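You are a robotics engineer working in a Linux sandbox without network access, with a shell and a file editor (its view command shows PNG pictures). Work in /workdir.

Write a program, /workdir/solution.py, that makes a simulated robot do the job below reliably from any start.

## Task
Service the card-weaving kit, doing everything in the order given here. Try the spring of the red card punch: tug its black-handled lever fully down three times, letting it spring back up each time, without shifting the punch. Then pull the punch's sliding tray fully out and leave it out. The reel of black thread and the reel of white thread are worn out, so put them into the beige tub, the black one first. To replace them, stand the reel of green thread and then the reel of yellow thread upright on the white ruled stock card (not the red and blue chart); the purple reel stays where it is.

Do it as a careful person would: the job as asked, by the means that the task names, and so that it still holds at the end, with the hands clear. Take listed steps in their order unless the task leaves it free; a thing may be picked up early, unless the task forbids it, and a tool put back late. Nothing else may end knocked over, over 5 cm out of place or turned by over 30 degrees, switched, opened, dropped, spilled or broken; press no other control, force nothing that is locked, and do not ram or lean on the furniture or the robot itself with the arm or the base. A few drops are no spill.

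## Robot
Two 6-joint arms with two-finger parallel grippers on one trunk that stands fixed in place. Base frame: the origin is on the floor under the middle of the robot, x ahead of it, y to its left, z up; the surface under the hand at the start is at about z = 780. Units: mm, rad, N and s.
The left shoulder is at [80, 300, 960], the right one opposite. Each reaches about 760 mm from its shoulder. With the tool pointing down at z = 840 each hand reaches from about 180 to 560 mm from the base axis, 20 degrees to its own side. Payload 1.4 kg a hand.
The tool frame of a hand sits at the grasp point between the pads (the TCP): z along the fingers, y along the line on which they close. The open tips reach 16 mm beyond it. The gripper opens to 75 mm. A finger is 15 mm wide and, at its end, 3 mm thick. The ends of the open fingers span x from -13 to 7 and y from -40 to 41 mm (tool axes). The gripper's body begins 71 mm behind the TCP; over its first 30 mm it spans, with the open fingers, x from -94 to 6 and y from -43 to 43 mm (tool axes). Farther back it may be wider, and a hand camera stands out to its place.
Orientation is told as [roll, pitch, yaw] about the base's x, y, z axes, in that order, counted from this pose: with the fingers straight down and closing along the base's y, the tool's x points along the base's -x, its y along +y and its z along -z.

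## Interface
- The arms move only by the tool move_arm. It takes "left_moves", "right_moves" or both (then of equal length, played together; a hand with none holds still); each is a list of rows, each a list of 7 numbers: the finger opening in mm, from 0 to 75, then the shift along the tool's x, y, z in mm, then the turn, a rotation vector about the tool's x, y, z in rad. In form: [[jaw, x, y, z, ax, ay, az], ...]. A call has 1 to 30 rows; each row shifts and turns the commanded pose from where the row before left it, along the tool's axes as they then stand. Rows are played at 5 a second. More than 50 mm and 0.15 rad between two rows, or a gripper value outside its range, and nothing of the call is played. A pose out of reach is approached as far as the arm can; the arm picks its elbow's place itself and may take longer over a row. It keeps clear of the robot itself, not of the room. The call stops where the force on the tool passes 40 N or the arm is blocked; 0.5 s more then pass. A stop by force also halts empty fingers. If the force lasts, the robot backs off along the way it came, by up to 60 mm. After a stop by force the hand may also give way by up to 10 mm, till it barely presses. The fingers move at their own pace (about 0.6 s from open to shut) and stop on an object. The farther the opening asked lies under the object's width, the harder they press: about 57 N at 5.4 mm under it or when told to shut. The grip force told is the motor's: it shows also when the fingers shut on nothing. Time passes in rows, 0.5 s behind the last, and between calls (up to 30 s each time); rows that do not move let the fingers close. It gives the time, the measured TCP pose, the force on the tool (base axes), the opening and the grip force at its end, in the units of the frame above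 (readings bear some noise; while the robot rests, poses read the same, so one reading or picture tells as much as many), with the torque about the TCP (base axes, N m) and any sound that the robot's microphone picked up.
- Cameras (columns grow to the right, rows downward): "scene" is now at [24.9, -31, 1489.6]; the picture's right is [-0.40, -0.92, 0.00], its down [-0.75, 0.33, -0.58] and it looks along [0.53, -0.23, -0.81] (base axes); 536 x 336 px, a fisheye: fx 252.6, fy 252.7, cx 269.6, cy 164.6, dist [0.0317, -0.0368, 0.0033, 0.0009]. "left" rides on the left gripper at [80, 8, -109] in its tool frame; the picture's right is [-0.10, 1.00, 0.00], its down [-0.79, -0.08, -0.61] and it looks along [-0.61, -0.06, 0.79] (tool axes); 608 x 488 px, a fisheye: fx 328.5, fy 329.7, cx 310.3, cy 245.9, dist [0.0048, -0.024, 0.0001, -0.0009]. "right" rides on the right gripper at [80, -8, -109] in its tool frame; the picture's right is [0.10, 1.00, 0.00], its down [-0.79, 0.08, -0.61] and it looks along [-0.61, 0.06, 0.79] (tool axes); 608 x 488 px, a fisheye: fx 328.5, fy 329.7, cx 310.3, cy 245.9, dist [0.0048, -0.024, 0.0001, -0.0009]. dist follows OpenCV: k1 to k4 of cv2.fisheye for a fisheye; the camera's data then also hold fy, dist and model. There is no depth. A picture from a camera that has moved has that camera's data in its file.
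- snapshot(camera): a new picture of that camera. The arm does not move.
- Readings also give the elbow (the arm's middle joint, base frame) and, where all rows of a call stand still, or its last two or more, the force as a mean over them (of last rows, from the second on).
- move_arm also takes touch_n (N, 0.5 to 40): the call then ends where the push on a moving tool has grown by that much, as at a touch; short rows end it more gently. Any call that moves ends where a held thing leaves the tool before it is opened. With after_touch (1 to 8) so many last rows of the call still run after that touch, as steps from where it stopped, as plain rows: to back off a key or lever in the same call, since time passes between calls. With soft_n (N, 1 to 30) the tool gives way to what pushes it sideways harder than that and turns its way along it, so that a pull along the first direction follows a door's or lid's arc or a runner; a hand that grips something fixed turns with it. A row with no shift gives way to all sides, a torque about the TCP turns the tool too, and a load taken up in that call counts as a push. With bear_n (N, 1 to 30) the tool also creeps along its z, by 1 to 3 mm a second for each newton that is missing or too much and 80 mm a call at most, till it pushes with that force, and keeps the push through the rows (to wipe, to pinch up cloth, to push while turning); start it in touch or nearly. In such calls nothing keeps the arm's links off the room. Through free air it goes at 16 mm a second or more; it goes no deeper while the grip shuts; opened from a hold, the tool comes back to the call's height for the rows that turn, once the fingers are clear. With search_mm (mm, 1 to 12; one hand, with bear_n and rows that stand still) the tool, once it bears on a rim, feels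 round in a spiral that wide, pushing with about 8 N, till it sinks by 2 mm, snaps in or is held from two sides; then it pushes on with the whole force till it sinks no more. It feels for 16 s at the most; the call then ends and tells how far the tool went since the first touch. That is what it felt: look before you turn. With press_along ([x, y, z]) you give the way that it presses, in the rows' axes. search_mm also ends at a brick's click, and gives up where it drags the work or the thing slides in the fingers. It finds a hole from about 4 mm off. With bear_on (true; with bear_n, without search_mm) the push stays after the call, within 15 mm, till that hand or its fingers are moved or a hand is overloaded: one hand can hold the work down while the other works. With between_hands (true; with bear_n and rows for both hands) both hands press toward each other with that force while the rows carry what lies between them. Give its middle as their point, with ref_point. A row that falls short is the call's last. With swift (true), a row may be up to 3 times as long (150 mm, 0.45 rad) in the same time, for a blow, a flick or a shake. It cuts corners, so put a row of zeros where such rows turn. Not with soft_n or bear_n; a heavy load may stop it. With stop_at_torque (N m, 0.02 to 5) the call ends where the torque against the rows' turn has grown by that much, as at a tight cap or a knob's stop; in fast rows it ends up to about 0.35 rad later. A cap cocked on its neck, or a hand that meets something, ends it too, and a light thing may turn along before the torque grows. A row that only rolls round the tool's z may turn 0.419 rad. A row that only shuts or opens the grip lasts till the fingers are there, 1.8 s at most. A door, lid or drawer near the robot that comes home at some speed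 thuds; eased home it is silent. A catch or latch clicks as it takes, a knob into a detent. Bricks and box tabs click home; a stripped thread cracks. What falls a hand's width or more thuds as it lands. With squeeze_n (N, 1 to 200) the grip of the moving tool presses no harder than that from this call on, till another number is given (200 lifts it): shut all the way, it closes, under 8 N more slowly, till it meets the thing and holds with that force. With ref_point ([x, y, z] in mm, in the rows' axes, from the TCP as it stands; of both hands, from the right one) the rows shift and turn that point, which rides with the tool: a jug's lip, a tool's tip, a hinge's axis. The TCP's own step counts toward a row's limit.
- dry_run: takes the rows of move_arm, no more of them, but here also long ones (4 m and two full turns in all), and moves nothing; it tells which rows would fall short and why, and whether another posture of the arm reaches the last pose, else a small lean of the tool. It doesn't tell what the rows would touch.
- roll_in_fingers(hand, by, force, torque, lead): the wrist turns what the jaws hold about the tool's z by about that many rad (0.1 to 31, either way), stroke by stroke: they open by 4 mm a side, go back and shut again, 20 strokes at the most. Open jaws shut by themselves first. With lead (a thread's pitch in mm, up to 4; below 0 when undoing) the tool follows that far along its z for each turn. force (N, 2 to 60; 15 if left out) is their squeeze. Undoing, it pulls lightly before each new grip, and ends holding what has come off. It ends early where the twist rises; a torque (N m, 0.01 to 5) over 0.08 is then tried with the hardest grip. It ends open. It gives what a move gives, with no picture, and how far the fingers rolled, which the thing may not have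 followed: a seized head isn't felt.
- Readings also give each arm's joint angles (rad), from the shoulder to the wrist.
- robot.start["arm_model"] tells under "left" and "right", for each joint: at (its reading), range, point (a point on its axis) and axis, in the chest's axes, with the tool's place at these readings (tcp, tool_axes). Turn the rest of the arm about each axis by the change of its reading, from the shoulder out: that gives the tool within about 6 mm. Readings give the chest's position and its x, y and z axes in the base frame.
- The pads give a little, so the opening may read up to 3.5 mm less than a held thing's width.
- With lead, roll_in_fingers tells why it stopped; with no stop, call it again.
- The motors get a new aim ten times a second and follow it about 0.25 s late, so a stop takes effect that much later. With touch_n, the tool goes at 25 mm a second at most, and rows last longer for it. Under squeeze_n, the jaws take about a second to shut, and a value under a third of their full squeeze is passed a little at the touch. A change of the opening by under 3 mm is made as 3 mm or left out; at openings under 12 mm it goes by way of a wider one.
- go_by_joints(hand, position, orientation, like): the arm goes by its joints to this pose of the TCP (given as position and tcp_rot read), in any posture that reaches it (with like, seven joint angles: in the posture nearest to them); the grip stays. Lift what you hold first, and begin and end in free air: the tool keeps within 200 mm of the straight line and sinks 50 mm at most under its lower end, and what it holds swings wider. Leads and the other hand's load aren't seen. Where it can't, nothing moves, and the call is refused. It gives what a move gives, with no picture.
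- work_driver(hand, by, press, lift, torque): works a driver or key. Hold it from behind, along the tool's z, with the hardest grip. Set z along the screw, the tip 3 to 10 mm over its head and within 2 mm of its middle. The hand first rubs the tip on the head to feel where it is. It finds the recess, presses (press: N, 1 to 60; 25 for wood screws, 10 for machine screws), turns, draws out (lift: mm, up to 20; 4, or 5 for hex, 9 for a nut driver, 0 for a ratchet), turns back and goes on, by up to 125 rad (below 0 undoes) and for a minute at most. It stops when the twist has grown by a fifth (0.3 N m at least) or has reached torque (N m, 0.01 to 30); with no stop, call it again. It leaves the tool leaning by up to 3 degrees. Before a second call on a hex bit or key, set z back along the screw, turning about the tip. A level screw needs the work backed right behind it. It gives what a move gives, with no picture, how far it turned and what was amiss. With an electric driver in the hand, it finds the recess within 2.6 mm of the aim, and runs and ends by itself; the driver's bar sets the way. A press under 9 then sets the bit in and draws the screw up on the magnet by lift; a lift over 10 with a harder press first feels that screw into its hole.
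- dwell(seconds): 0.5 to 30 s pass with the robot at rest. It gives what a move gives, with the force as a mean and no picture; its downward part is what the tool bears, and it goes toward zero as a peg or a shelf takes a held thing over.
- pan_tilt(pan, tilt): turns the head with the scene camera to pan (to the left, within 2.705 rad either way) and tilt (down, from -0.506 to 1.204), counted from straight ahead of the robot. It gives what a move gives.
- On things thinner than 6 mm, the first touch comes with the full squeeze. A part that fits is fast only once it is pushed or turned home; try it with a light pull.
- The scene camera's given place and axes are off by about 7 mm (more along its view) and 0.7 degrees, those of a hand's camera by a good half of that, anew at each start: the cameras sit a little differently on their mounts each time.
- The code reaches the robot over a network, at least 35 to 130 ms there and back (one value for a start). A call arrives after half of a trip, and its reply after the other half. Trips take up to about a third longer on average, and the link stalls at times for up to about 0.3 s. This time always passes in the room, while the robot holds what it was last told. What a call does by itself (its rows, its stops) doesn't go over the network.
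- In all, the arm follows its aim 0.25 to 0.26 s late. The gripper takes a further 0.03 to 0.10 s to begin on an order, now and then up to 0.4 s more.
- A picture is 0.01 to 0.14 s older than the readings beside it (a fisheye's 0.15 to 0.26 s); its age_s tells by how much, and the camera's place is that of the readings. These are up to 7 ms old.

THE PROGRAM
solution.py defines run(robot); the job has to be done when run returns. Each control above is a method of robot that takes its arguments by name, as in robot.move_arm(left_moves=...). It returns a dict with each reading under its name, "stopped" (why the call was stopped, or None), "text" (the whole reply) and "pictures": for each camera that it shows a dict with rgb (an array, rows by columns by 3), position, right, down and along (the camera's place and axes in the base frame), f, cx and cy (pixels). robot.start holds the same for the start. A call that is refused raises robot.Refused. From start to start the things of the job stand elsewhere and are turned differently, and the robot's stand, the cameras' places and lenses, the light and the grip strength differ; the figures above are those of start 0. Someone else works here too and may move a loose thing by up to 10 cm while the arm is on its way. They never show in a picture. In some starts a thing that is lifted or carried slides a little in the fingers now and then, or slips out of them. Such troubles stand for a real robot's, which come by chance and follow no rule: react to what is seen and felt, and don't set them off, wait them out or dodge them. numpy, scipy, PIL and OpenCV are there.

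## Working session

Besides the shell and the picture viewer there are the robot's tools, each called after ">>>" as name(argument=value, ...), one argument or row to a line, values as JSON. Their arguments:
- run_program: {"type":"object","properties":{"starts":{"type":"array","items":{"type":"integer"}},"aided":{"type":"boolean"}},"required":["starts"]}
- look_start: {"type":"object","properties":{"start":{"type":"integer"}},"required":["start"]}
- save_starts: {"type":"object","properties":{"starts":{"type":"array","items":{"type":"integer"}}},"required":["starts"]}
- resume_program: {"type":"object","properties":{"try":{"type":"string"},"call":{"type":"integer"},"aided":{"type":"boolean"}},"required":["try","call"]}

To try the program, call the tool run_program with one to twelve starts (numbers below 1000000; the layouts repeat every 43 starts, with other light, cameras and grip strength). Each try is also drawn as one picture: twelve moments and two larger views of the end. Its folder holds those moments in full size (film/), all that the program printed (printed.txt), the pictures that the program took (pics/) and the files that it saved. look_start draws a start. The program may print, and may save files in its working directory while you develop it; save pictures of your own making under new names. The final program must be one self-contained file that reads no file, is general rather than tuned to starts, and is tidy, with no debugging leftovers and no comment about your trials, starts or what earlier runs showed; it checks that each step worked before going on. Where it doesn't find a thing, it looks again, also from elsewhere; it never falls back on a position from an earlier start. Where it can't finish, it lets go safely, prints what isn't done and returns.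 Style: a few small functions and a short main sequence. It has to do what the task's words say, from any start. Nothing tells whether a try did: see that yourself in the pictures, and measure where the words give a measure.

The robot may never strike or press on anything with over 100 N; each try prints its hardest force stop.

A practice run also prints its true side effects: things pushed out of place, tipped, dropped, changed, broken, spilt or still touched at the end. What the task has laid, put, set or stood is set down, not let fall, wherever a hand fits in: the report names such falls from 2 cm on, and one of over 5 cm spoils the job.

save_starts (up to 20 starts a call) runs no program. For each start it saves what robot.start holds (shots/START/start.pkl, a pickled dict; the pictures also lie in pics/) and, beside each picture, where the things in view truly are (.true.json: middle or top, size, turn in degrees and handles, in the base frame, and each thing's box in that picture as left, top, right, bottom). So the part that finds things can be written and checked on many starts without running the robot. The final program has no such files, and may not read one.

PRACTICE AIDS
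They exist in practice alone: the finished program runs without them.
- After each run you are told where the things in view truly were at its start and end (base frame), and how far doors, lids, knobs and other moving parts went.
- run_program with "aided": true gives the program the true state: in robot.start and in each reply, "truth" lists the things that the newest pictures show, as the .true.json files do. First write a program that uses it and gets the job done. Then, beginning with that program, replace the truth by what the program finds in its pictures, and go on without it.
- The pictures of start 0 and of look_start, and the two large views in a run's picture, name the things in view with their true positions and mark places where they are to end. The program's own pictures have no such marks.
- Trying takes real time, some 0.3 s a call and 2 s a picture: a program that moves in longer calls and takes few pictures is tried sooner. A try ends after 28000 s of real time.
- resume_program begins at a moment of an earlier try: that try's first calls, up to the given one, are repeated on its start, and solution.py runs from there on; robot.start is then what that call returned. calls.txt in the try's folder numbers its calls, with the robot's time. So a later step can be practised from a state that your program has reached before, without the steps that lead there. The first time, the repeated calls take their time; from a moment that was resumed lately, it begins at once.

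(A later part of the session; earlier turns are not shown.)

```bash
cd /workdir && cat src/f_bench.py src/g_job.py
```

```text
# ---------------------------------------------------------------- the bench: what is where, and how to get there

FOUND, SURE = 0.55, 0.65  # scores of a fit
LEVEL = X + Y
LYING = about(Z, np.arange(12) * np.pi / 12) @ about(Y, np.pi / 2)
# For the search of each thing: the grid's step and the turns that look different.
SEARCHES = {"punch": (16, np.arange(40) * np.pi / 20), "tub": (10, [0]), "dish": (6, [0]),
            "card": (12, np.arange(12) * np.pi / 12), **dict.fromkeys(REELS, (4, [0]))}
# Views that calibrate a hand: heading in the sweep, tilt, yaw, lean (degrees), reach and height over the table.
SURVEY = [(-32, 8, 10, 0, 330, 200), (-24, 32, 30, -12, 520, 190), (-12, 12, -35, 14, 390, 170),
          (0, 0, 50, 0, 280, 170), (2, 34, -10, 0, 540, 180), (14, 14, 30, -16, 400, 200),
          (24, 30, -35, 12, 490, 200), (32, 6, -15, 0, 330, 190)]
YAWS = rad(np.arange(0, 360, 10))


def upright(reel):
    return abs(reel[2, 2]) > 0.97


def way_in(goals, rise, slant, pitch=0.0, steps=4):
    """Paths (n, steps, 4, 4) that come down by rise to goal poses, from slant back and tilted further by pitch."""
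    share, back = np.linspace(1, 0, steps)[:, None], np.cross(Z, goals[:, :3, 1])
    shift = share[..., None] * rise * (Z + np.reshape(slant, (-1, 1)) * back)
    return (rigid(shift=shift) @ goals @ about(Y, -share * pitch)).swapaxes(0, 1)


class Bench:
    """Both hands, their views so far, and the poses of the things."""

    def __init__(self, robot):
        self.robot, self.things, self.views, self.ties = robot, {}, [], []
        self.hands = [Hand(robot, side) for side in ("right", "left")]
        self.working, self.pulled, self.binned = None, 0.0, []

    def within(self, name, points):
        """Whether points lie over the inside of the tub or the dish."""
        if name not in self.things:
            return np.zeros(np.shape(points)[:-1], bool)
        return length((points - place(self.things[name]))[..., :2]) < {"tub": 55, "dish": 42}[name]

    def floor(self, points):
        return TABLE + 4 * (self.within("tub", points) | self.within("dish", points))

    def note(self, name, pose):
        for reel in self.binned if name == "tub" else ():
            self.things[reel] = pose @ np.linalg.inv(self.things[name]) @ self.things[reel]
        self.things[name] = pose
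        if name == "punch":
            self.things.update(lever=pose @ lever_frame(0), tray=pose @ rigid(shift=TAB - self.pulled * X))

    def search(self, name, views, middle=None, lying=False):
        """Look for a thing in views, around a point or anywhere in reach."""
        step, turns = SEARCHES[name]
        if middle is None:
            spots = grid(np.arange(-200, 950, step), np.arange(-1100, 1100, step), [TABLE])
            reach = np.min([length((spots - hand.points[0])[:, :2]) for hand in self.hands], 0)
            spots = spots[(reach > 200) & (reach < 780)]
        else:
            spots = grid(*(np.arange(m - 130, m + 130, step) for m in middle[:2]), [TABLE])
        if name in REELS:
            spots[:, 2] = self.floor(spots) + (REEL_RADIUS if lying else REEL_HALF)
        turns = LYING if lying else about(Z, np.array(turns))
        poses = (rigid(shift=spots)[:, None] @ turns).reshape(-1, 4, 4)
        return fit(name, views, poses, 0.08 * Z * (len(turns) > 1), step / 2 * LEVEL)

    def obstacles(self, name, view):
        """A view with what the other things, and a reel in the hand, hide of a thing."""
        things = without(self.things, "punch" if name in ("lever", "tray") else name)
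        if view.hand.held:
            things[view.hand.held] = view.hand.tool(view.q) @ view.hand.load
        return view.behind(things)

    def update(self, name, view, doubt=0.0):
        """Find a known thing again, at its place or else around it. Returns whether it was found.

        doubt: by how much a new place must fit better than the old one to be believed.
        """
        old, views = self.things[name], [self.obstacles(name, view)]
        turns = name in ("punch", "card") or name in REELS and not upright(old)
        if name in SEARCHES:
            pose, score = fit(name, views, old[None], 0.03 * Z * turns, 4 * LEVEL)
        else:
            pose, score = best(name, views, old @ rigid(shift=np.outer(np.arange(-10, 10, 0.5), Y)))
        if score < SURE and name in SEARCHES:
            elsewhere = self.search(name, views, place(old))
            pose, score = elsewhere if elsewhere[1] > max(SURE, score + 0.1) else (pose, score)
        if score >= max(FOUND, best(name, views, old[None])[1]) + doubt:
            self.note(name, pose)
        return score >= FOUND

    def look_in_tub(self, name, view):
        """See where a reel that is in the tub has come to rest."""
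        spots = carry(self.things["tub"], grid(*[np.arange(-39, 40, 3)] * 2, [4]))
        spots = rigid(shift=spots[length((spots - place(self.things["tub"]))[:, :2]) < 39])
        views, found = [self.obstacles(name, view)], []
        for turns, height in ((np.eye(4)[None], REEL_HALF), (LYING, REEL_RADIUS)):
            poses = (spots[:, None] @ rigid(shift=height * Z) @ turns).reshape(-1, 4, 4)
            found.append(fit("binned " + name, views, poses, 0.08 * Z, 1.5 * LEVEL))
        pose, score = max(found, key=lambda each: each[1])
        if score >= FOUND:
            self.note(name, pose)
        return score >= FOUND

    def sight(self, name, eyes, point):
        """Clearance of the lines of sight from camera places to a point of a thing."""
        line = rigid(shift=point + np.linspace(0.1, 0.9, 15)[:, None, None] * (eyes - point)).reshape(-1, 4, 4)
        return gaps(without(self.things, name), line, np.zeros((1, 4)))[1:].min(0, initial=99).reshape(15, -1).min(0)

    def look(self, hand):
        """Take a view and tie it to the earlier ones by the table's grain."""
        view = hand.view()
        view.find_grain()
        for other in sorted(self.views, key=lambda v: length(place(v.pose) - place(view.pose)))[:6]:
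            shared = shared_grain(view, other)
            if shared:
                self.ties.append((view, other, *shared))
        self.views.append(view)
        if hand.tips is not None:
            calibrate(hand, self.views, self.ties)
        view.find_tones(300)
        return view

    def refresh(self, hand, wanted):
        """Look, and bring the things in plain view up to date. Returns whether the wanted one is among them."""
        view = self.look(hand)
        hand.check_load()
        found = self.update(wanted, view)
        for name in [name for name in SEARCHES if name in self.things and name != wanted]:
            point = place(self.things[name]) + 20 * Z
            if name in self.binned:
                if wanted == "tub":
                    self.look_in_tub(name, view)
            elif (np.isfinite(view.read(view.tones, point[None, None])).all() and length(point - place(view.pose)) < 400
                    and self.sight(name, place(view.pose)[None], point)[0] > 8):
                self.update(name, view, doubt=0.1)
        return found

    def choose(self, hands, paths, costs, jaw, things, room=12.0, loads=None):
        """Cost, hand and index of the cheapest path of tool poses (n, steps, 4, 4), given reach and clearance.

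        loads: the pose in the tool's frame of the reel that is carried along each path.
        """
        least, balls, goals = (np.inf, None, None), hand_balls(jaw), paths[:, -1]
        for hand in hands:
            swing = np.abs(wrap(bearing(goals[:, :3, 1]) - np.pi / 2 - hand.heading(place(goals))))
            own = np.where(swing < 2.3, costs + 2 * swing + length(place(goals) - hand.points[0]) / 200, np.inf)
            for batch in np.array_split(np.argsort(own), len(own) // 400 + 1):
                worst = np.zeros(len(batch))
                for step in range(paths.shape[1])[::-1]:
                    batch, worst = (each[own[batch] + worst < least[0]] for each in (batch, worst))
                    if not len(batch):
                        break
                    q, reached = hand.solve(paths[batch, step])
                    batch, worst, q = batch[reached], worst[reached], q[reached]
                    cost = 20 * np.maximum(0.2 - np.minimum(q - hand.limits[:, 0], hand.limits[:, 1] - q).min(1), 0)
                    cost += crowding(gaps(things, paths[batch, step], balls), room)
                    if loads is not None:
                        clear = gaps(without(things, "gripped"), paths[batch, step] @ loads[batch], REEL_BALLS)
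                        cost += crowding(clear[1:] + 2, 9)
                    worst = np.maximum(worst, cost)
                if (own[batch] + worst < least[0]).any():
                    least = (own[batch] + worst).min(), hand, batch[(own[batch] + worst).argmin()]
        if least[1] is None:
            raise Failed("no clear way within reach")
        return least

    def travel(self, hand, pose, pace=40.0):
        """Go to a tool pose by the joints, in an arch as high as the things on the way ask."""
        if self.working not in (None, hand):
            self.park(self.working)
        self.working = hand
        hand.settle()
        along = np.linspace(0, 1, 25)[:, None]
        line = hand.aim + along * (hand.solve(pose[None])[0][0] - hand.aim)
        arches = grid([0], -np.arange(0, 0.7, 0.06), [0, 0.25], [0], [0], [0])
        ways = np.clip(line + arches[:, None] * np.sin(np.pi * along) ** 0.5, *hand.limits.T)
        poses, points = hand.tool(ways.reshape(-1, 6)), place(hand.tool(line))
        lack = np.zeros(len(ways))
        for things, wanted in ((self.things, 28), ({}, 100 if hand.load is None else 25)):
            room = hand.room(things, poses).reshape(len(ways), -1)
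            wanted = np.minimum(wanted, np.minimum(room[0, 0] + 0.3 * length(points - points[0]),
                                                   room[0, -1] + 0.3 * length(points - points[-1])))
            lack += np.maximum(wanted - 2 - room, 0).max(1) * (1 if things else 0.1)
        hand.glide(ways[lack.argmin(), 1:], pace)

    def around(self, hand, heading, reach, height):
        """A pose in the arm's own polar terms."""
        return rigid(heading * Z, [*hand.points[0, :2], TABLE + height]) @ rigid(shift=reach * X)

    def park(self, hand):
        self.working = None
        self.travel(hand, self.around(hand, rad(25) * np.sign(hand.points[0, 1]), 250, 210) @ attitude(0, rad(5)))
        self.working = None

    def survey(self, hand):
        """Sweep the table with a hand's camera, and calibrate the hand on those views."""
        punch, outward, views = self.things["punch"], np.sign(hand.points[0, 1]), []
        middle = outward * np.clip(outward * (hand.heading(place(punch)) + bearing(punch[:3, 0])) / 2, -0.35, 1.0)
        for heading, tilt, yaw, lean, reach, height in SURVEY:
            pose = self.around(hand, middle + rad(heading), reach, height) @ attitude(rad(yaw), rad(tilt), rad(lean))
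            while hand.room(self.things, pose[None])[0] < 55:
                pose = rigid(shift=10 * Z - 10 * about(Z, middle + rad(heading))[:3, 0]) @ pose
            self.travel(hand, pose)
            views.append(self.look(hand))
        hand.tips = np.array([find_fingertip(views, uv) for uv in views[0].pixels(FINGERTIPS, hand.lens())])
        calibrate(hand, self.views, self.ties)

    def view_point(self, hands, name, point, side):
        """Bring a hand's camera to where it sees a point, from the side asked if it can. Returns the hand."""
        yaw, tilt, distance = grid(YAWS, rad(np.arange(0, 56, 5)), [155, 210]).T
        poses = rigid(shift=point) @ attitude(yaw, tilt) @ rigid(shift=np.outer(distance, (0.1, 0, -1)))
        hidden = np.maximum(15 - self.sight(name, place(poses @ hands[0].lens()), point), 0)
        nearest = min(hands, key=lambda hand: length(point - hand.points[0]))
        costs = 8 * np.abs(tilt - 0.2) + 8 * np.abs(wrap(yaw - nearest.heading(point) - side)) + distance / 50 + 2 * hidden
        _, hand, index = self.choose(hands, poses[:, None], costs, OPEN, self.things, room=50)
        self.travel(hand, poses[index])
        return hand

    def inspect(self, name, hands=None):
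        """Look at a thing afresh; if it is not about its old place, from other sides and then all over."""
        hands, first = hands or self.hands, len(self.views)
        for side in (0, 0.8, -0.8):
            hand = self.view_point(hands, name, place(self.things[name]) + 15 * Z, side)
            if self.refresh(hand, name) or side and self.locate(name, self.views[first:], place(self.things[name])):
                return
        self.hunt(name, hands, first)

    def locate(self, name, views, middle=None):
        """Search for a thing in several views; a reel may lie or lean. Returns whether it was found."""
        found = [self.search(name, views, middle)]
        if name in REELS and found[0][1] < SURE:
            pose, _ = self.search(name, views, middle, lying=True)
            found.append(fit(name, views, pose[None], 0.2, 3))
        pose, score = max(found, key=lambda each: each[1])
        if score >= FOUND:
            self.note(name, pose)
        return score >= FOUND

    def hunt(self, name, hands, first):
        """Sweep all that the hands reach for a thing."""
        for hand in hands:
            for heading in rad(np.array([45, 20, -5, -30, -55, -80])) * -np.sign(hand.points[0, 1]):
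                for reach in (420, 600):
                    self.view_point([hand], name, place(self.around(hand, heading, reach, 40)), 0)
                    self.look(hand)
                if self.locate(name, self.views[max(first, len(self.views) - 4):]):
                    return
        raise Failed(f"the {name} {'reel ' * (name in REELS)}is nowhere to be seen")

    def explore(self):
        """Find the punch from the head, then calibrate both hands and find everything with them."""
        for hand in self.hands:
            hand.glide(hand.solve((rigid(shift=[-30, 0, 70]) @ hand.tool())[None])[0])
            self.park(hand)
        views = []
        for pans in ((0, -0.7), (0.7, -1.4, 1.4)):
            for pan in pans:
                self.robot.pan_tilt(pan=pan, tilt=0.9)
                self.robot.dwell(seconds=0.5)
                views.append(View(self.robot.snapshot(camera="scene")["pictures"]["scene"]))
                views[-1].find_tones(900)
            if self.locate("punch", views):
                break
        else:
            raise Failed("the punch is nowhere to be seen")
        for hand in self.hands:
            self.survey(hand)
        self.hands = [hand for hand in self.hands if sum(tie[0].hand is hand for tie in self.ties) >= 6]
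        self.note("punch", self.search("punch", self.views, place(self.things["punch"]))[0])
        for name in list(SEARCHES)[1:]:
            if not self.locate(name, self.views) and name != "purple":
                self.hunt(name, self.hands, len(self.views))

    def approach(self, name, plan):
        """Hover at the start of a planned path till a look shows nothing moved. Returns the hand and the path."""
        for _ in range(5):
            hand, path, jaw = plan()
            before = dict(self.things)
            self.travel(hand, path[0], 25 if hand.held else 40)
            if not hand.held:
                hand.grip(jaw)
            hand.steer(path[0], 5)
            if not self.refresh(hand, name):
                self.inspect(name if name in SEARCHES else "punch", [hand] if hand.held else None)
            elif all(length(place(self.things[key] - before[key])) < 8 for key in before):
                return hand, self.things[name] @ np.linalg.inv(before[name]) @ path
        raise Failed(f"could not get over the {name}")

    def withdraw(self, hand):
        """Back a hand out of wherever it is, by the clearest way up."""
        rise = 120 if self.within("tub", place(hand.tool())) else 50
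        slant, pitch = grid([0, 0.15, 0.3, 0.6, 1.5], [0, 0.2]).T
        ways = way_in(np.tile(hand.tool(), (len(slant), 1, 1)), rise, slant, pitch, 6)[:, -2::-1]
        poses = ways.reshape(-1, 4, 4)
        room = np.where(hand.solve(poses)[1], np.minimum(hand.room(self.things, poses), 15), -20)
        for pose in ways[room.reshape(len(ways), -1).sum(1).argmax()]:
            hand.steer(pose)


# ---------------------------------------------------------------- the punch

PULLS = rad([0, 6, 12, 18, 24, 29, 32.5])


def plan_lever(bench):
    """The way to the handle (3 poses), down its arc to just past the stop, back to where it is let go, and off it."""
    rest = bench.things["lever"]
    first, last = grid(rad(np.arange(48, 76, 3)), rad(np.arange(27, 60, 3))).T
    tilts = np.c_[first[:, None] + np.outer(last - first, np.minimum(PULLS / LEVER_TRAVEL, 1)), first]
    handle = rigid(shift=place(rest @ about(Y, -np.r_[PULLS, PULLS[3]]) @ rigid(shift=-HANDLE * X)))
    arcs = handle @ attitude(bearing(rest[:3, 0]), tilts) @ rigid(shift=3 * X)
    paths = np.concatenate([arcs[:, :1] @ rigid(shift=np.outer([-60, -40, -20], Z)), arcs,
                            arcs[:, -1:] @ rigid(shift=-50 * Z)], 1)
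    _, hand, index = bench.choose(bench.hands, paths, 10 * first + 15 * last, 64, without(bench.things, "lever"), room=20)
    return hand, paths[index], 64


def lever_angle(bench, hand):
    """How far down the lever is, going by the hand that holds it."""
    x, _, z = place(np.linalg.inv(bench.things["lever"]) @ hand.tool() @ rigid(shift=-3 * X))
    return np.arctan2(-z, -x)


def pull_down(bench, hand, arc):
    """Pull the gripped lever along its arc till more force takes it no farther. Returns whether that was its stop."""
    force, last, top = 4.5, len(PULLS) - 1, lever_angle(bench, hand)
    for step in np.minimum(np.arange(1, 14), last):
        along, _, up = (bench.things["lever"] @ about(Y, -PULLS[step]))[:3, :3].T
        before = lever_angle(bench, hand)
        lacking = hand.haul(arc[step], -up, (9 + force / 5) * along - force * up)  # slanted, to spare the soft wrist
        if hand.width() < 28:
            return False
        if force > 21 and before - top > LEVER_TRAVEL - rad(1.5) and lever_angle(bench, hand) < before + rad(0.8):
            return True
        force = min(force + max(lacking + 1.5 * (step < last), 1.5), 28)
    return False


def tug_lever(bench):
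    """Grip the handle, pull it down, ease off and let it spring back."""
    hand, path = bench.approach("lever", lambda: plan_lever(bench))
    if not hand.follow(path[1:4], 3) or not 28 < hand.grip(0, 15) < 40:
        raise Failed("the lever's handle was missed")
    down = pull_down(bench, hand, path[3:])
    eased, off = hand.solve(path[-2:])[0]
    hand.glide([eased], 12, squeeze_n=15)
    hand.grip(64)
    hand.glide([off], 12)
    if not down:
        raise Failed("the lever did not go fully down")


def try_spring(bench):
    """Three tugs; the look before each, and one after the last, show that the lever is up."""
    for _ in range(3):
        retry(bench, tug_lever)
    bench.approach("lever", lambda: plan_lever(bench))


def plan_tray(bench):
    """The way to the tab (4 poses), out along the runner, and up (1 pose)."""
    tab, left = bench.things["tray"], TRAY_TRAVEL - bench.pulled
    first, last, hurry, height = grid(rad(np.arange(25, 60, 3)), rad(np.arange(10, 50, 5)), [1, 1.5], [0, 4]).T
    share = np.linspace(0, 1, 7)
    tilts = first[:, None] + (last - first)[:, None] * np.minimum(hurry[:, None] * share, 1)
    pulls = (tab @ rigid(shift=np.outer(height, Z))[:, None] @ rigid(shift=np.outer(-left * share, X))
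             @ attitude(0, tilts) @ rigid(shift=(2, 0, -6)))
    paths = np.concatenate([way_in(pulls[:, 0], 42, 0.6)[:, :-1], pulls, way_in(pulls[:, -1], 45, 0)[:, :1]], 1)
    costs = 6 * np.abs(first - last) + 2 * np.abs(first - 0.7) + hurry + height / 4
    _, hand, index = bench.choose(bench.hands, paths, costs, 52, without(bench.things, "tray"), room=15)
    return hand, paths[index], 52


def pull_tray(bench):
    """Pinch the tray's tab, draw it to its stop and see that it stays there."""
    hand, path = bench.approach("tray", lambda: plan_tray(bench))
    if not hand.follow(path[1:4], 2) or not 26 < hand.grip(0, 15) < 40:
        raise Failed("the tray's tab was missed")
    out = -bench.things["punch"][:3, 0]
    force, end = 2.5, rigid(shift=4 * out) @ path[-2]
    for pose in [*path[4:-1], *[end] * 6]:
        before = place(hand.tool())
        force = min(force + np.clip(hand.haul(pose, out, force * out), pose is end, 1.5), 10)
        if (before - place(end)) @ out > -9 and (place(hand.tool()) - before) @ out < 0.7:
            break
    hand.haul(hand.tool(), out, 0 * out)
    hand.grip(52)
    hand.steer(path[-1])
    slides = bench.things["punch"] @ rigid(shift=TAB - np.outer(np.arange(0, TRAY_TRAVEL + 6), X))
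    tab = best("tray", [bench.look(hand)], slides)[0]
    bench.pulled = (place(tab) - place(slides[0])) @ out
    bench.note("punch", bench.things["punch"])
    if bench.pulled < TRAY_TRAVEL - 6:
        raise Failed("the tray is not fully out")


# ---------------------------------------------------------------- the reels

PICK_JAW, RELEASE_JAW = 46, {"tub": 36, "card": 46}


def standing_error(bench, hand, axes):
    """The least lean at which a hand can set a reel on the card, for each of its axes in the tool's frame."""
    yaw, tilt = grid(YAWS, rad(np.arange(-45, 51, 5))).T
    poses = rigid(shift=place(bench.things["card"]) + 50 * Z) @ attitude(yaw, tilt)
    ups = poses[hand.solve(poses)[1], 2, :3]
    return np.arccos(np.abs(axes @ ups.T).max(1, initial=0).clip(0, 1))


def plan_pick(bench, name, goal):
    """The way to a reel, for a hand and in a hold that can take it to its goal."""
    reel = bench.things[name]
    axis = reel[:3, 2] * np.copysign(1, reel[2, 2])
    yaw, tilt, lean = grid(YAWS, rad(np.arange(0 if upright(reel) else -45, 56, 5)), rad(np.arange(-24, 25, 8))).T
    turns = attitude(yaw, tilt, lean)
    askew = np.abs(np.arcsin(turns[:, :3, 1] @ axis))
    fair = askew < (0.43 if upright(reel) else 0.15)
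    turns, costs = turns[fair], (4 * np.abs(tilt - 0.25) + 6 * np.abs(lean) + 25 * askew)[fair]
    which, along, slant = grid(np.arange(len(turns)), [4, 9, 13] if upright(reel) else [-7, 0, 7], [0, 0.4]).T
    which = which.astype(int)
    goals = rigid(shift=place(reel) + np.outer(along, axis)) @ turns[which] @ rigid(shift=(2, 0, -9))
    costs = costs[which] + np.abs(along - 9 * upright(reel) * (goal == "tub")) / 3 + 2 * slant
    paths, loads, options = way_in(goals, 52, slant), np.linalg.inv(goals) @ reel, []
    things = {**without(bench.things, name), "gripped": reel}
    for hand in bench.hands:
        if goal == "card":
            extra = 400 * standing_error(bench, hand, axis @ turns[:, :3, :3])[which] ** 2
        else:
            extra = max(0, length((place(bench.things["tub"]) - hand.points[0])[:2]) - 600)
        with contextlib.suppress(Failed):
            options.append(bench.choose([hand], paths, costs + extra, PICK_JAW, things, loads=loads))
    if not options:
        raise Failed(f"no way to grip the {name} reel")
    _, hand, index = min(options, key=lambda option: option[0])
    return hand, paths[index], PICK_JAW


def plan_put(bench, hand, goal):
    """The way to set the held reel on the tub's floor, or upright on the card with room left for a second."""
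    if goal == "card":
        exact = np.arctan(hand.load[0, 2] / hand.load[2, 2])
        yaw, tilt = grid(YAWS, exact + rad(np.arange(-20, 21, 5))).T
        spots = grid([-38, -30, -15, 0, 15, 30, 38], [-12, 0, 12], [0])
        costs, spot_costs = 400 * (tilt - exact) ** 2, np.abs(np.abs(spots[:, 0]) - 30) / 5 + np.abs(spots[:, 1]) / 4
        rise, steps, ways = 52, 4, grid([0, 0.4], [0])
    else:
        yaw, tilt = grid(YAWS[::2], rad(np.arange(0, 56, 5))).T
        spots = np.vstack([ring(radius, z, count) for radius, count in ((0, 1), (12, 8), (26, 12)) for z in (3, 9, 15, 22, 29)])
        costs, spot_costs = 4 * np.abs(tilt - 0.25), np.abs(length(spots[:, :2]) - 24) / 3 + (spots[:, 2] / 5) ** 2
        rise, steps, ways = 115, 7, np.array([(0, 0), (0.25, 0.1)])
    which, spot, way = grid(np.arange(len(yaw)), np.arange(len(spots)), np.arange(len(ways))).astype(int).T
    turns, spots = attitude(yaw, tilt), carry(bench.things[goal], spots)
    spots[:, 2] += bench.floor(spots) - TABLE
    feet = place(turns @ hand.load)
    feet[:, 2] = carry(turns @ hand.load, REEL_BALLS[:, :3])[..., 2].min(1)
    paths = way_in(rigid(shift=spots[spot] - feet[which]) @ turns[which], rise, *ways[way].T, steps)
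    _, _, index = bench.choose([hand], paths, costs[which] + spot_costs[spot] + way, RELEASE_JAW[goal], bench.things,
                               loads=np.broadcast_to(hand.load, (len(paths), 4, 4)))
    return hand, paths[index], hand.jaw


def pick(bench, name, goal):
    """Grip a reel and lift it. Returns the hand."""
    hand, path = bench.approach(name, lambda: plan_pick(bench, name, goal))
    if not hand.follow(path[1:], 1.6) or not 20 < hand.grip(0, 20) < 34:
        raise Failed(f"the {name} reel was missed")
    load = np.linalg.inv(hand.tool()) @ bench.things.pop(name)
    hand.held, hand.load = name, rigid(np.arctan2(load[0, 2], load[2, 2]) * Y, place(load) * (X + Z))
    for pose in path[-2::-1]:
        hand.steer(pose)
    bench.look(hand)
    hand.check_load()
    return hand


def let_go(bench, hand, jaw):
    bench.things[hand.held], hand.held, hand.load = hand.tool() @ hand.load, None, None
    hand.grip(jaw)


def put(bench, hand, goal):
    """Set the held reel down at its goal and back off."""
    name = hand.held
    hand, path = bench.approach(goal, lambda: plan_put(bench, hand, goal))
    hand.follow(path[1:], 2)
    if goal == "card":
        for _ in range(4):
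            if hand.borne() < TOUCH - 1:
                hand.steer(rigid(shift=-3 * Z) @ hand.tool())
    hand.check_load()
    let_go(bench, hand, RELEASE_JAW[goal])
    if goal == "tub":
        bench.binned.append(name)
    for pose in path[-2::-1]:
        if pose[2, 3] > hand.tool()[2, 3] + 5:
            hand.steer(pose)
    if goal == "tub":
        bench.refresh(hand, goal)
    hand.grip(OPEN)


def arrived(bench, name, goal):
    reel = bench.things[name]
    if goal == "tub":
        return bench.within("tub", place(reel))
    x, y, _ = np.abs(place(np.linalg.inv(bench.things["card"]) @ reel))
    return upright(reel) and x < 63.5 - REEL_RADIUS and y < 38 - REEL_RADIUS


def move_reel(bench, name, goal):
    """Take a reel to its goal and see that it is there."""
    hand = bench.working
    if not (hand and hand.held):
        bench.inspect(name)
        if arrived(bench, name, goal):
            return
        hand = pick(bench, name, goal)
    put(bench, hand, goal)
    if goal == "card":
        bench.inspect(name)
    if not arrived(bench, name, goal):
        raise Failed(f"the {name} reel is not where it was put")


# ---------------------------------------------------------------- the job

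def recover(bench):
    """After a mishap, free the working hand; a reel that it still holds stays in it."""
    hand = bench.working
    if hand is None:
        return
    hand.reading = bench.robot.dwell(seconds=1.5)
    if hand.held and hand.width() < 18:
        name = hand.held
        let_go(bench, hand, PICK_JAW)
        below = place(bench.things[name])
        bench.things[name] = rigid(shift=[*below[:2], bench.floor(below) + REEL_HALF])
    elif not hand.held:
        hand.grip(max(hand.jaw, hand.width() + 16))
    hand.aim = hand.q
    bench.withdraw(hand)


def retry(bench, step, *arguments):
    for left in range(5)[::-1]:
        try:
            return step(bench, *arguments)
        except Failed as trouble:
            print(trouble)
            recover(bench)
            if not left:
                raise


def run(robot):
    bench = Bench(robot)
    bench.explore()
    try_spring(bench)
    retry(bench, pull_tray)
    for name, goal in (("black", "tub"), ("white", "tub"), ("green", "card"), ("yellow", "card")):
        retry(bench, move_reel, name, goal)
    bench.park(bench.working)
```

```bash
cd /workdir && cat dev/build.sh dev/spy.py dev/show.py dev/lib.py dev/sets.py dev/plan.py tmp/sub.py tmp/x.py; ls; ls runs | tail -20
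```

```text
#!/bin/sh
cd /workdir; cat src/*.py > solution.py; [ "$1" = clean ] || cat dev/spy.py $1 >> solution.py; python3 -c "import ast;ast.parse(open('/workdir/solution.py').read())"


# ---- development logging
import sys, time, pickle, traceback
np.set_printoptions(precision=1, suppress=True, linewidth=200)
_log = open('log.txt', 'w'); _S = dict(n=0, bench=None, pics=0, clock=0)
def L(*a): print(*a, file=_log, flush=True)
def _att(p, h):
    yaw = bearing(p[:3, 1]) - np.pi / 2; q = np.linalg.inv(about(Z, yaw)) @ p
    return f"{place(p)} y{np.degrees(wrap(yaw - h.heading(place(p)))):.0f} t{np.degrees(np.arctan2(-p[2,0], -p[2,2])):.0f} l{np.degrees(np.arcsin(p[2,1])):.0f}"
def _where():
    f = sys._getframe(2); names = []
    while f:
        n = f.f_code.co_name
        if n == 'run': break
        if n not in ('play', 'glide', 'call', 'retry', '<lambda>', 'wrapper'): names.append(n)
        f = f.f_back
    return '>'.join(names[::-1])
def _truth(r, h, q):
    out = ''
    for t in r.get('truth', ()):
        old = _S.setdefault('seen', {}).setdefault(t['name'], t['centre'])
        if t['name'] in ('waste tub', 'bead dish', 'card punch', 'pasteboard stock card') and length(np.subtract(old, t['centre'])) > 1.5:
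            out += f" MOVED {t['name']} {np.subtract(t['centre'], old)}"; _S['seen'][t['name']] = t['centre']
    reels = [t for t in r.get('truth', ()) if t['name'] == 'thread spool']
    if h.held and reels:
        est = h.tool(q) @ h.load; t = min(reels, key=lambda t: length(t['centre'] - place(est) + _S.get('gauge', 0)))
        if _S.get('heldname') != (h.held, id(h.load)): _S['heldname'] = (h.held, id(h.load)); _S['gauge'] = (place(est) - t['centre']) * (1, 1, 0)
        out += f" in hand {(t['centre'] + _S['gauge'] - place(est)) @ h.tool(q)[:3, :3]} tilt {t.get('tilt')}/{np.degrees(np.arccos(min(1, abs(est[2, 2])))):.0f} foot {t['foot_top_z'][0]:.0f}"
    return out
class _Spy:
    def __init__(s, robot): s._r = robot; s.start = robot.start; s.Refused = robot.Refused
    def __getattr__(s, name):
        def call(**k):
            r = getattr(s._r, name)(**k); _S['n'] += 1
            b = _S['bench']
            if name == 'snapshot':
                _S['pics'] += 1; L(f"#{_S['n']} picture {_S['pics']} {k['camera']} {_where()}")
                if 'truth' in r: _S.setdefault('truths', {})[_S['n']] = r['truth']
            elif name == 'move_arm' and b:
                side = 'left' if 'left_moves' in k else 'right'; h = _S['hands'][side]; _S['clock'] = r['clock']
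                q = np.array(r[side + '_joint angles'])[JOINTS] + h.slack
                L(f"#{_S['n']} {r['clock']:.0f}s {_where()} {side[0]} n{len(k[side + '_moves'])} {_att(h.tool(q), h)} F{np.array(r[side + '_wrist_force'])} w{r[side + '_gripper_width']} g{r[side + '_grip_force']}"
                  + (f" STOP {r['stopped']}" if r['stopped'] else '') + ''.join(' |' + l for l in r['text'].split('\n') if 'sound' in l.lower() or 'heard' in l.lower()) + _truth(r, h, q))
                if 'truth' in r: _S.setdefault('truths', {})[_S['n']] = r['truth']
            return r
        return call
def _patch(owner, name, after):
    old = getattr(owner, name) if isinstance(owner, type) else owner[name]
    def wrapper(*a, **k):
        t = time.process_time(); r = old(*a, **k); after(r, time.process_time() - t, *a, **k); return r
    setattr(owner, name, wrapper) if isinstance(owner, type) else owner.__setitem__(name, wrapper)
def _init(r, t, b, robot): _S['bench'] = b; _S['hands'] = {h.side: h for h in b.hands}
_patch(Bench, '__init__', _init)
def _fit(r, t, name, views, poses, *a):
    b = _S['bench']; old = b.things.get(name)
    L(f"   fit {name} v{len(views)} n{len(poses)} {place(r[0])} yaw{np.degrees(bearing(r[0][:3,0])):.0f} up{r[0][2,2]:.2f} s{r[1]:.2f}" + (f" moved {place(r[0]) - place(old)}" if old is not None else '') + f" {t:.1f}s")
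_patch(globals(), 'fit', _fit)
for _n in ('plan_lever', 'plan_tray', 'plan_pick', 'plan_put'):
    _patch(globals(), _n, lambda r, t, *a, _n=_n, **k: L(f"   {_n} {[x for x in a if isinstance(x, str)]} {r[0].side} {_att(r[1][0], r[0])} .. {_att(r[1][3], r[0])} .. {_att(r[1][-1], r[0])} {t:.1f}s"))
def _look(r, t, b, hand):
    r.log = dict(n=_S['n'], things=dict(b.things), tool=hand.tool(), load=hand.load, held=hand.held, pose=r.pose.copy())
    L(f"   view {len(b.views) - 1} ties {sum(x[0] is r for x in b.ties)} {t:.1f}s")
_patch(Bench, 'look', _look)
_patch(Bench, 'update', lambda r, t, b, name, *a, **k: L(f"   update {name} {r}") if name in ('lever', 'tray') else 0)
def _play(r, t, h, path, **k):
    _S.setdefault('plays', []).append(dict(n=_S['n'], side=h.side, aim=h.aim.copy(), q=h.q - h.slack, F=h.told('wrist_force'), T=h.told('torque'), where=_where()))
    L(f"      lag {1000 * (h.aim - h.q + h.slack)} T{h.told('torque') * 10}") if _S.get('verbose') and 'survey' not in _where() else 0
_patch(Hand, 'play', _play); _S['verbose'] = 0
def _dump(name):
    b = _S['bench']; index = {id(v): i for i, v in enumerate(b.views)}
    views = [{**{k: x for k, x in v.__dict__.items() if k not in ('hand', 'tones', 'matches')}, 'side': v.hand.side} for v in b.views]
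    for v in views: v['rgb'] = cv2.imencode('.png', v['rgb'])[1]; v['free'] = cv2.imencode('.png', v['free'])[1]
    hands = {s: {k: x for k, x in h.__dict__.items() if k not in ('robot', 'reading')} for s, h in _S['hands'].items()}
    rest = {k: x for k, x in b.__dict__.items() if k not in ('robot', 'views', 'ties', 'hands', 'working')}
    pickle.dump(dict(start=_S['start'], views=views, things=b.things, plays=_S.get('plays'), truths=_S.get('truths'), n=_S['n'], rest=rest, hands=hands,
                     sides=[h.side for h in b.hands], working=b.working and b.working.side,
                     ties=[(index[id(a)], index[id(c)], r, s) for a, c, r, s in b.ties]), open(name, 'wb'))
def _restore(robot, file):
    d = pickle.load(open(file, 'rb')); now = robot.start; robot.start = _S['start'] = d['start']; b = Bench(robot); H = _S['hands']
    for s, h in H.items(): h.__dict__.update(d['hands'][s]); h.reading = now
    b.__dict__.update(d['rest']); b.hands = [H[s] for s in d['sides']]; b.working = H.get(d['working']); _S['n'] = d['n']
    for x in d['views']:
        v = View.__new__(View); v.__dict__.update(x); v.hand = H[x['side']]
        v.rgb = cv2.imdecode(x['rgb'], 1); v.free = cv2.imdecode(x['free'], 0); v.find_tones(300); b.views.append(v)
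    b.ties = [(b.views[a], b.views[c], r, s) for a, c, r, s in d['ties']]
    return b
def _mark(r, t, *a, **k):
    if _S.get('marks'): _dump(f"state{_S['n']}.pkl"); L(f"== state {_S['n']}")
_patch(Bench, 'explore', _mark); _patch(globals(), 'retry', _mark)
_run = run
def run(robot):
    t = time.process_time(); _S['start'] = robot.start
    try:
        _run(_Spy(robot))
    except Exception:
        print(traceback.format_exc()[-400:]); L(traceback.format_exc())
    print(f"calls {_S['n']} pictures {_S['pics']} cpu {time.process_time() - t:.0f}")
    _dump('bench.pkl')
exec(open('/workdir/dev/lib.py').read())
import types
b=bench(glob.glob(f'/workdir/runs/{sys.argv[1]}*')[0]); cols,s=int(sys.argv[2]),float(sys.argv[3]); ims=[]
for a in sys.argv[4:]:
    v=b.views[int(a)] if a[0]!='#' else min(b.views,key=lambda v:abs(v.log['n']-int(a[1:])))
    i=b.views.index(v); T=dict(b.views[min(i+1,len(b.views)-1)].log['things']); v.pose=v.log['pose']
    if v.log['held']: T[v.log['held']]=v.log['tool']@v.log['load']
    im=draw(v,T,s,0.65,terms=[0]); cv2.putText(im,f"{i} #{v.log['n']}",(5,18),0,0.6,(0,255,255),2); ims.append(im)
mont(ims,'/workdir/tmp/a.png',cols)
import sys, pickle, glob, time, json, os
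sys.path.insert(0,'/workdir/dev')
from mont import mont
def source(*names):
    return ''.join(open(f).read() for f in sorted(glob.glob('/workdir/src/*.py')) if not names or os.path.basename(f)[0] in names)
exec(source()); from scipy.optimize import least_squares
np.set_printoptions(precision=2, suppress=True, linewidth=170)
class FakeRobot:
    def __init__(s,start): s.start=start
class Data: pass
def load(folder):
    d=pickle.load(open(folder+'/data.pkl','rb')); D=Data(); D.raw=d
    D.robot=FakeRobot(d['start'])
    D.hands={s:Hand(D.robot,s) for s in ('right','left')}
    for s,h in D.hands.items(): h.errors=d['hands'][s]['errors']; h.tips=d['hands'][s]['tips']
    def mk(x):
        v=View.__new__(View); v.__dict__.update(x)
        if x['side']!='scene': v.hand=D.hands[x['side']]
        return v
    D.views=[mk(x) for x in d['views']]; D.scene=[mk(x) for x in d['scene']]
    D.ties=[(D.views[a],D.views[b],r,s) for a,b,r,s in d['ties']]
    D.truth=list(d['truth'])
    n=int(folder.split('start')[-1])
    for f in glob.glob(f'/workdir/shots/{n}/pics/*.true.json'):
        for t in json.load(open(f))['things']:
            if not any(u['name']==t['name'] and length(np.subtract(u['centre'],t['centre']))<5 for u in D.truth): D.truth.append(t)
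    T={}
    by=lambda n:[t for t in D.truth if t['name']==n]
    t=by('card punch lever')[0]
    yaw=np.arctan2(t['axis'][0],-t['axis'][1])
    T['punch']=rigid(shift=[*t['pivot'][:2],TABLE])@about(Z,yaw)@rigid(shift=-120*X)
    for n,k in (('waste tub','tub'),('bead dish','dish'),('pasteboard stock card','card')):
        if by(n): t=by(n)[0]; T[k]=rigid(Z*rad(t['yaw'] if k=='card' else 0),[*t['centre'][:2],TABLE])
    T.setdefault('dish',T['punch']@rigid(shift=[-40,-230,0]))
    D.T=T; D.reels=[np.array([*t['centre'][:2],np.mean(t['foot_top_z'])]) for t in by('thread spool')]
    return D
def dots(v,pts,im,col,s=1):
    for u in v.pixels(np.asarray(pts,float)):
        if abs(u).max()<2000: cv2.circle(im,tuple(np.round((u+.5)*s*16-8).astype(int)),10,col,-1,cv2.LINE_AA,4)
def truth_things(D,f):
    G=pickle.load(open(f+'/gauge.pkl','rb')) if os.path.exists(f+'/gauge.pkl') else np.eye(4)
    T={k:G@p for k,p in D.T.items()}; R=carry(G,np.array(D.reels)); loc=carry(np.linalg.inv(T['punch']),R)
    rest=sorted([i for i in range(len(R)) if loc[i,2]<23 and length(loc[i,:2]-[-150,-530])>5],key=lambda i:-loc[i,1])
    for i,c in enumerate(R):
        name=('black' if loc[i,1]>-230 else 'white') if loc[i,2]>23 else 'purple' if i not in rest else ['green','yellow'][rest.index(i)]
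        T[name]=rigid(shift=c)
    T['lever']=T['punch']@lever_frame(0); T['tray']=T['punch']@rigid(shift=TAB)
    return T
def bench(folder):
    d=pickle.load(open(folder+'/bench.pkl','rb')); b=Bench(FakeRobot(d['start'])); b.raw=d
    H={h.side:h for h in b.hands}
    for s,h in H.items(): h.errors=d['hands'][s]['errors']; h.tips=d['hands'][s]['tips']
    for x in d['views']:
        v=View.__new__(View); v.__dict__.update(x); v.hand=H[x['side']]
        v.rgb=cv2.imdecode(x['rgb'],1); v.free=cv2.imdecode(x['free'],0); v.find_tones(300); b.views.append(v)
    b.ties=[(b.views[a],b.views[c],r,s) for a,c,r,s in d['ties']]; b.things=d['things']; b.H=H
    return b
COLS=[(0,255,0),(0,0,255),(255,255,0),(255,0,255),(0,255,255),(255,128,0)]
def draw(v,things,s=1.0,gamma=0.7,crop=None,terms=None):
    im=(255*(v.rgb[...,::-1]/255.)**gamma).astype(np.uint8); im=cv2.resize(im,None,fx=s,fy=s,interpolation=cv2.INTER_CUBIC)
    for n,p in things.items():
        for k,t in enumerate(PATTERNS.get(n,[])):
            if terms is None or k in terms: dots(v,carry(p,t[1]),im,COLS[k],s)
    if crop is not None:
        c,r=crop; u=(v.pixels(np.array([c],float))[0]*s).astype(int); r=int(r*s)
        im=cv2.copyMakeBorder(im,2*r,2*r,2*r,2*r,cv2.BORDER_CONSTANT); u=np.clip(u,-r,np.array(im.shape[1::-1])-3*r)
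        im=im[u[1]+r:u[1]+3*r,u[0]+r:u[0]+3*r]
    return np.ascontiguousarray(im[::-1,::-1])
exec(open('/workdir/dev/lib.py').read())
def sets(which='sb'):
    """(label, views, things) with approximate true poses in the views' frame."""

    if 's' in which:
      for f in sorted(glob.glob('/workdir/runs/00[78]*')):
        D=load(f)
        for v in D.views: v.find_tones(300); v.depth=None
        yield (f[-11:],D.views,truth_things(D,f))
    if 'b' in which:
      for f in ['019_start19','020_start0']+['021_start%d'%i for i in (1,3,4,7)]:
        b=bench('/workdir/runs/'+f); vs=[]
        for v in b.views[16:]:
            v.pose=v.log['pose']; T=v.log['things']
            w=v.behind({**without(T,'tub'),**({v.log['held']:v.log['tool']@v.log['load']} if v.log['held'] else {})}); vs.append(w)
        yield (f,vs,b.things)
exec(open('/workdir/dev/lib.py').read())
def layout(n):
    D=Data(); D.truth=[]
    src=[json.load(open(f))['things'] for f in glob.glob(f'/workdir/shots/{n}/pics/*.true.json')]
    for f in glob.glob(f'/workdir/runs/00[78]_start{n}/data.pkl'): src.append(pickle.load(open(f,'rb'))['truth'])
    for ts in src:
        for t in ts:
            if not any(u['name']==t['name'] and length(np.subtract(u['centre'],t['centre']))<5 for u in D.truth): D.truth.append(t)
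    by=lambda n:[t for t in D.truth if t['name']==n]; T={}
    t=by('card punch lever')[0]; yaw=np.arctan2(t['axis'][0],-t['axis'][1])
    T['punch']=rigid(shift=[*t['pivot'][:2],TABLE])@about(Z,yaw)@rigid(shift=-120*X)
    for nm,k in (('waste tub','tub'),('pasteboard stock card','card')):
        if by(nm): t=by(nm)[0]; T[k]=rigid(Z*rad(t['yaw'] if k=='card' else 0),[*t['centre'][:2],TABLE])
    T['dish']=T['punch']@rigid(shift=[-40,-230,0]); D.T=T; D.reels=[np.array([*t['centre'][:2],np.mean(t['foot_top_z'])]) for t in by('thread spool')]
    b=Bench(FakeRobot(pickle.load(open(f'/workdir/shots/{n}/start.pkl','rb'))))
    b.things=truth_things(D,'none')
    return b
def gap(t,p,b,table=True): return gaps(t,p,b)[0 if table else 1:].min(0)
def att(p,h):
    yaw=bearing(p[:3,1])-np.pi/2; q=np.linalg.inv(about(Z,yaw))@p
    return f"{h.side[0]} y{np.degrees(wrap(yaw-h.heading(place(p)))):.0f} t{np.degrees(np.arctan2(-p[2,0],-p[2,2])):.0f} l{np.degrees(np.arcsin(p[2,1])):.0f}"
if __name__=='__main__':
  for n in map(int,sys.argv[1:]):
    b=layout(n); out=f'{n}: '; t0=time.time()
    try:
        h,p,j=plan_lever(b); out+=f"lever {att(p[3],h)}>{att(p[-2],h)[-7:-3]} c{gap(without(b.things,'lever'),p,hand_balls(j)).min():.0f} | "
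        h,p,j=plan_tray(b); out+=f"tray {att(p[3],h)}>{att(p[-2],h)[-7:-3]} c{gap(without(b.things,'tray'),p,hand_balls(j)).min():.0f} | "
        b.pulled=120; b.note('punch',b.things['punch'])
        for name,goal in (('black','tub'),('white','tub'),('green','card'),('yellow','card')):
            if name not in b.things or goal not in b.things: out+=f'{name} ? | '; continue
            h,p,j=plan_pick(b,name,goal); out+=f"{name} {att(p[-1],h)} c{gap(without(b.things,name),p,hand_balls(j)).min():.0f} "
            h.load=np.linalg.inv(p[-1])@b.things.pop(name)
            h,p,j=plan_put(b,h,goal); r=p[-1]@h.load; j=RELEASE_JAW[goal]; out+=f"> {att(p[-1],h)} c{gap(b.things,p,hand_balls(j)).min():.0f}/{gap(b.things,p@h.load,REEL_BALLS,False).min():.0f} a{np.degrees(np.arccos(min(1,abs(r[2,2])))):.0f} h{carry(r,REEL_BALLS[:,:3])[:,2].min()-b.floor(place(r)):.0f} | "
            b.things[name]=r; h.load=None
    except Failed as e: out+=f'FAILED {e}'
    print(out,f'{time.time()-t0:.0f}s',flush=True)
def sub(f,a,b):
    f='/workdir/src/'+f; s=open(f).read(); assert s.count(a)==1,(f,a,s.count(a)); open(f,'w').write(s.replace(a,b))

_S['marks']=1; _S['verbose']=1
def _run(robot):
    b = Bench(robot); b.explore(); retry(b, tug_lever); retry(b, tug_lever); retry(b, pull_tray)
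dev
pics
runs
shots
solution.py
src
start0
tmp
011_start0
012_start0
013_start0
014_start0
015_start0
016_start0
017_start0
018_start0
019_start19
020_start0
021_start1
021_start2
021_start3
021_start4
021_start5
021_start7
022_start2
023_start2
024_start24
024_start5
```

```bash
cd /workdir && grep -v "lag" runs/024_start24/log.txt | sed -n 60,140p | cut -c1-200
```

```text
   fit card v16 n143940 [ 547.  -144.8  780. ] yaw140 up1.00 s0.94 1.0s
   fit black v16 n107438 [ 692.9 -161.2  805.5] yaw0 up1.00 s0.68 1.6s
   fit white v16 n107438 [ 692.4 -193.2  805.5] yaw0 up1.00 s0.72 0.8s
   fit green v16 n107438 [506.5  78.  801.5] yaw0 up1.00 s0.81 1.1s
   fit yellow v16 n107438 [ 517.6 -362.3  801.5] yaw0 up1.00 s0.80 0.7s
   fit purple v16 n107438 [ 581.6 -476.8  801.5] yaw0 up1.00 s0.71 0.7s
== state 59
   plan_lever [] left [661.3  54.8 996. ] y21 t72 l0 .. [718.4  54.  977.5] y20 t72 l0 .. [641.3  55.1 944.6] y22 t72 l0 0.1s
#60 98s _run>tug_lever>approach>travel l n15 [659.8  55.4 998.5] y21 t72 l0 F[-4.3  2.5 -0.8] w75.0 g0.1
#61 100s _run>tug_lever>approach>grip l n5 [ 661.9   58.  1000.3] y21 t72 l0 F[-2.9  1.5  0.2] w63.1 g0.1
#62 101s _run>tug_lever>approach>steer l n3 [661.8  55.9 997.3] y21 t72 l-0 F[-3.5  2.8 -0.4] w63.1 g0.2
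#64 picture 19 left _run>tug_lever>approach>refresh>look>view
   view 16 ties 0 0.3s
   update lever False
#65 106s _run>tug_lever>approach>inspect>view_point>travel l n10 [626.5 186.7 917.6] y-38 t50 l0 F[-10.3  -1.1  -1.7] w63.1 g0.1
#67 picture 20 left _run>tug_lever>approach>inspect>refresh>look>view
   view 17 ties 5 0.5s
   fit punch v1 n1 [737.4  55.6 780. ] yaw-1 up1.00 s0.86 moved [0.3 1.8 0. ] 0.1s
   fit green v1 n1 [505.6  78.8 801.5] yaw0 up1.00 s0.84 moved [-0.9  0.9  0. ] 0.1s
   plan_lever [] left [661.6  56.3 996. ] y21 t72 l0 .. [718.6  55.8 977.5] y20 t72 l0 .. [641.6  56.5 944.6] y22 t72 l0 0.1s
#68 110s _run>tug_lever>approach>travel l n10 [661.2  56.1 983.9] y21 t71 l1 F[ 0.9  0.3 -0.5] w63.1 g0.1
#69 112s _run>tug_lever>approach>grip l n5 [662.4  58.7 983.9] y21 t71 l1 F[ 2.1 -0.9  0. ] w63.1 g0.0
#70 113s _run>tug_lever>approach>steer l n4 [662.9  56.8 996.7] y22 t72 l-0 F[ 5.7 -2.1 -1. ] w63.1 g0.1
#72 picture 21 left _run>tug_lever>approach>refresh>look>view
   view 18 ties 1 0.3s
   update lever False
#73 118s _run>tug_lever>approach>inspect>view_point>travel l n11 [632.9 179.6 930.6] y-38 t45 l0 F[-12.7  -0.5  -2.8] w63.1 g0.2
#75 picture 22 left _run>tug_lever>approach>inspect>refresh>look>view
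   view 19 ties 4 0.5s
   fit punch v1 n1 [737.1  55.7 780. ] yaw0 up1.00 s0.86 moved [-0.3  0.2  0. ] 0.1s
   fit green v1 n1 [504.8  78.4 801.5] yaw0 up1.00 s0.82 moved [-1.7  0.5  0. ] 0.1s
   plan_lever [] left [661.3  55.7 996. ] y22 t72 l0 .. [718.3  55.7 977.5] y20 t72 l0 .. [641.3  55.7 944.6] y23 t72 l0 0.1s
#76 123s _run>tug_lever>approach>travel l n11 [661.6  54.8 983.7] y22 t71 l1 F[ 0.  -0.1 -1.4] w63.1 g0.1
#77 124s _run>tug_lever>approach>grip l n5 [662.8  57.8 983.7] y22 t71 l1 F[ 3.  -1.2 -0.7] w63.1 g0.0
#78 126s _run>tug_lever>approach>steer l n4 [661.8  56.1 995.5] y22 t72 l-0 F[ 2.3 -0.2 -2.7] w63.1 g0.0
#80 picture 23 left _run>tug_lever>approach>refresh>look>view
   view 20 ties 2 0.4s
   update lever False
#81 131s _run>tug_lever>approach>inspect>view_point>travel l n11 [634.1 180.1 932.7] y-38 t45 l1 F[ 8.3 -0.8  1.8] w63.1 g0.1
#83 picture 24 left _run>tug_lever>approach>inspect>refresh>look>view
   view 21 ties 3 0.5s
   fit punch v1 n1 [735.4  56.2 780. ] yaw-0 up1.00 s0.86 moved [-1.7  0.4  0. ] 0.1s
   fit green v1 n1 [505.5  78.8 801.5] yaw0 up1.00 s0.82 moved [-1.   0.8  0. ] 0.2s
   plan_lever [] left [659.6  56.5 996. ] y22 t72 l0 .. [716.7  56.3 977.5] y20 t72 l0 .. [639.6  56.5 944.6] y23 t72 l0 0.1s
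#84 136s _run>tug_lever>approach>travel l n11 [660.2  55.6 987. ] y22 t71 l1 F[10.  -4.9  1.4] w63.1 g0.0
#85 137s _run>tug_lever>approach>grip l n5 [661.4  58.5 987. ] y22 t71 l1 F[ 5.4 -2.5  0.6] w63.1 g0.1
#86 138s _run>tug_lever>approach>steer l n3 [660.3  58.3 991.6] y22 t72 l0 F[ 1.2  0.8 -1.7] w63.1 g0.0
#88 picture 25 left _run>tug_lever>approach>refresh>look>view
   view 22 ties 3 0.4s
   update lever False
#89 143s _run>tug_lever>approach>inspect>view_point>travel l n11 [630.6 180.5 931.5] y-38 t45 l0 F[-7.4  0.6 -1.7] w63.1 g0.0
#91 picture 26 left _run>tug_lever>approach>inspect>refresh>look>view
   view 23 ties 4 0.6s
   fit punch v1 n1 [735.1  55.7 780. ] yaw0 up1.00 s0.86 moved [-0.3 -0.4  0. ] 0.1s
   fit green v1 n1 [504.7  78.5 801.5] yaw0 up1.00 s0.83 moved [-1.8  0.5  0. ] 0.1s
   plan_lever [] left [659.3  55.6 996. ] y22 t72 l0 .. [716.3  55.7 977.5] y21 t72 l0 .. [639.3  55.5 944.6] y23 t72 l0 0.1s
#92 148s _run>tug_lever>approach>travel l n11 [659.7  56.  985.2] y22 t71 l1 F[ 4.8 -1.1 -0.3] w63.1 g0.0
#93 150s _run>tug_lever>approach>grip l n5 [660.9  58.9 985.2] y22 t71 l1 F[ 4.9 -1.7  0.3] w63.1 g0.0
#94 151s _run>tug_lever>approach>steer l n3 [658.9  56.1 994.3] y22 t72 l-0 F[ 7.3 -4.4 -0.2] w63.1 g0.1
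#96 picture 27 left _run>tug_lever>approach>refresh>look>view
   view 24 ties 4 0.4s
   update lever False
#97 156s _run>tug_lever>approach>inspect>view_point>travel l n11 [631.  180.8 932.6] y-38 t45 l1 F[-8.3  0.5 -1.7] w63.1 g0.1
#99 picture 28 left _run>tug_lever>approach>inspect>refresh>look>view
   view 25 ties 5 0.6s
   fit punch v1 n1 [737.3  54.3 780. ] yaw-1 up1.00 s0.86 moved [ 2.2 -1.5  0. ] 0.1s
   fit green v1 n1 [505.9  77.9 801.5] yaw0 up1.00 s0.84 moved [-0.6 -0.1  0. ] 0.1s
#101 162s _run>recover>grip l n5 [629.8 178.1 932.1] y-38 t45 l0 F[-7.7 -0.2 -0.4] w75.0 g0.0
#102 163s _run>recover>withdraw>steer l n3 [630.1 178.1 940.7] y-38 t45 l0 F[-8.7 -0.2 -2.4] w75.0 g0.1
#103 164s _run>recover>withdraw>steer l n3 [630.2 178.  952. ] y-38 t45 l0 F[ 7.5 -1.1  2.1] w75.0 g0.1
#104 166s _run>recover>withdraw>steer l n3 [630.  178.9 959.5] y-38 t45 l0 F[-6.2  1.3 -1.2] w75.0 g0.1
#105 167s _run>recover>withdraw>steer l n4 [629.1 177.7 971. ] y-38 t45 l0 F[-12.5   0.6  -4.3] w75.0 g0.1
#106 168s _run>recover>withdraw>steer l n3 [630.7 178.7 984.6] y-38 t45 l1 F[-3.3  0.2 -0.5] w75.0 g0.0
   plan_lever [] left [661.5  55.6 996. ] y21 t72 l0 .. [718.5  54.6 977.5] y19 t72 l0 .. [641.5  55.9 944.6] y22 t72 l0 0.1s
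#107 171s _run>tug_lever>approach>travel l n10 [663.   59.2 996.9] y20 t71 l-0 F[ 2.4 -0.7  1.6] w75.0 g0.2
#108 173s _run>tug_lever>approach>grip l n5 [663.4  61.2 994.6] y20 t71 l-0 F[-0.3  1.   1. ] w63.1 g0.0
#109 174s _run>tug_lever>approach>steer l n3 [661.6  55.9 996.5] y21 t72 l-0 F[-1.7  2.5  1.1] w63.1 g0.0
#111 picture 29 left _run>tug_lever>approach>refresh>look>view
   view 26 ties 5 0.5s
   update lever False
#112 178s _run>tug_lever>approach>inspect>view_point>travel l n10 [626.1 189.9 913.9] y-39 t50 l-0 F[-7.5  0.3 -0.6] w63.1 g0.0
```

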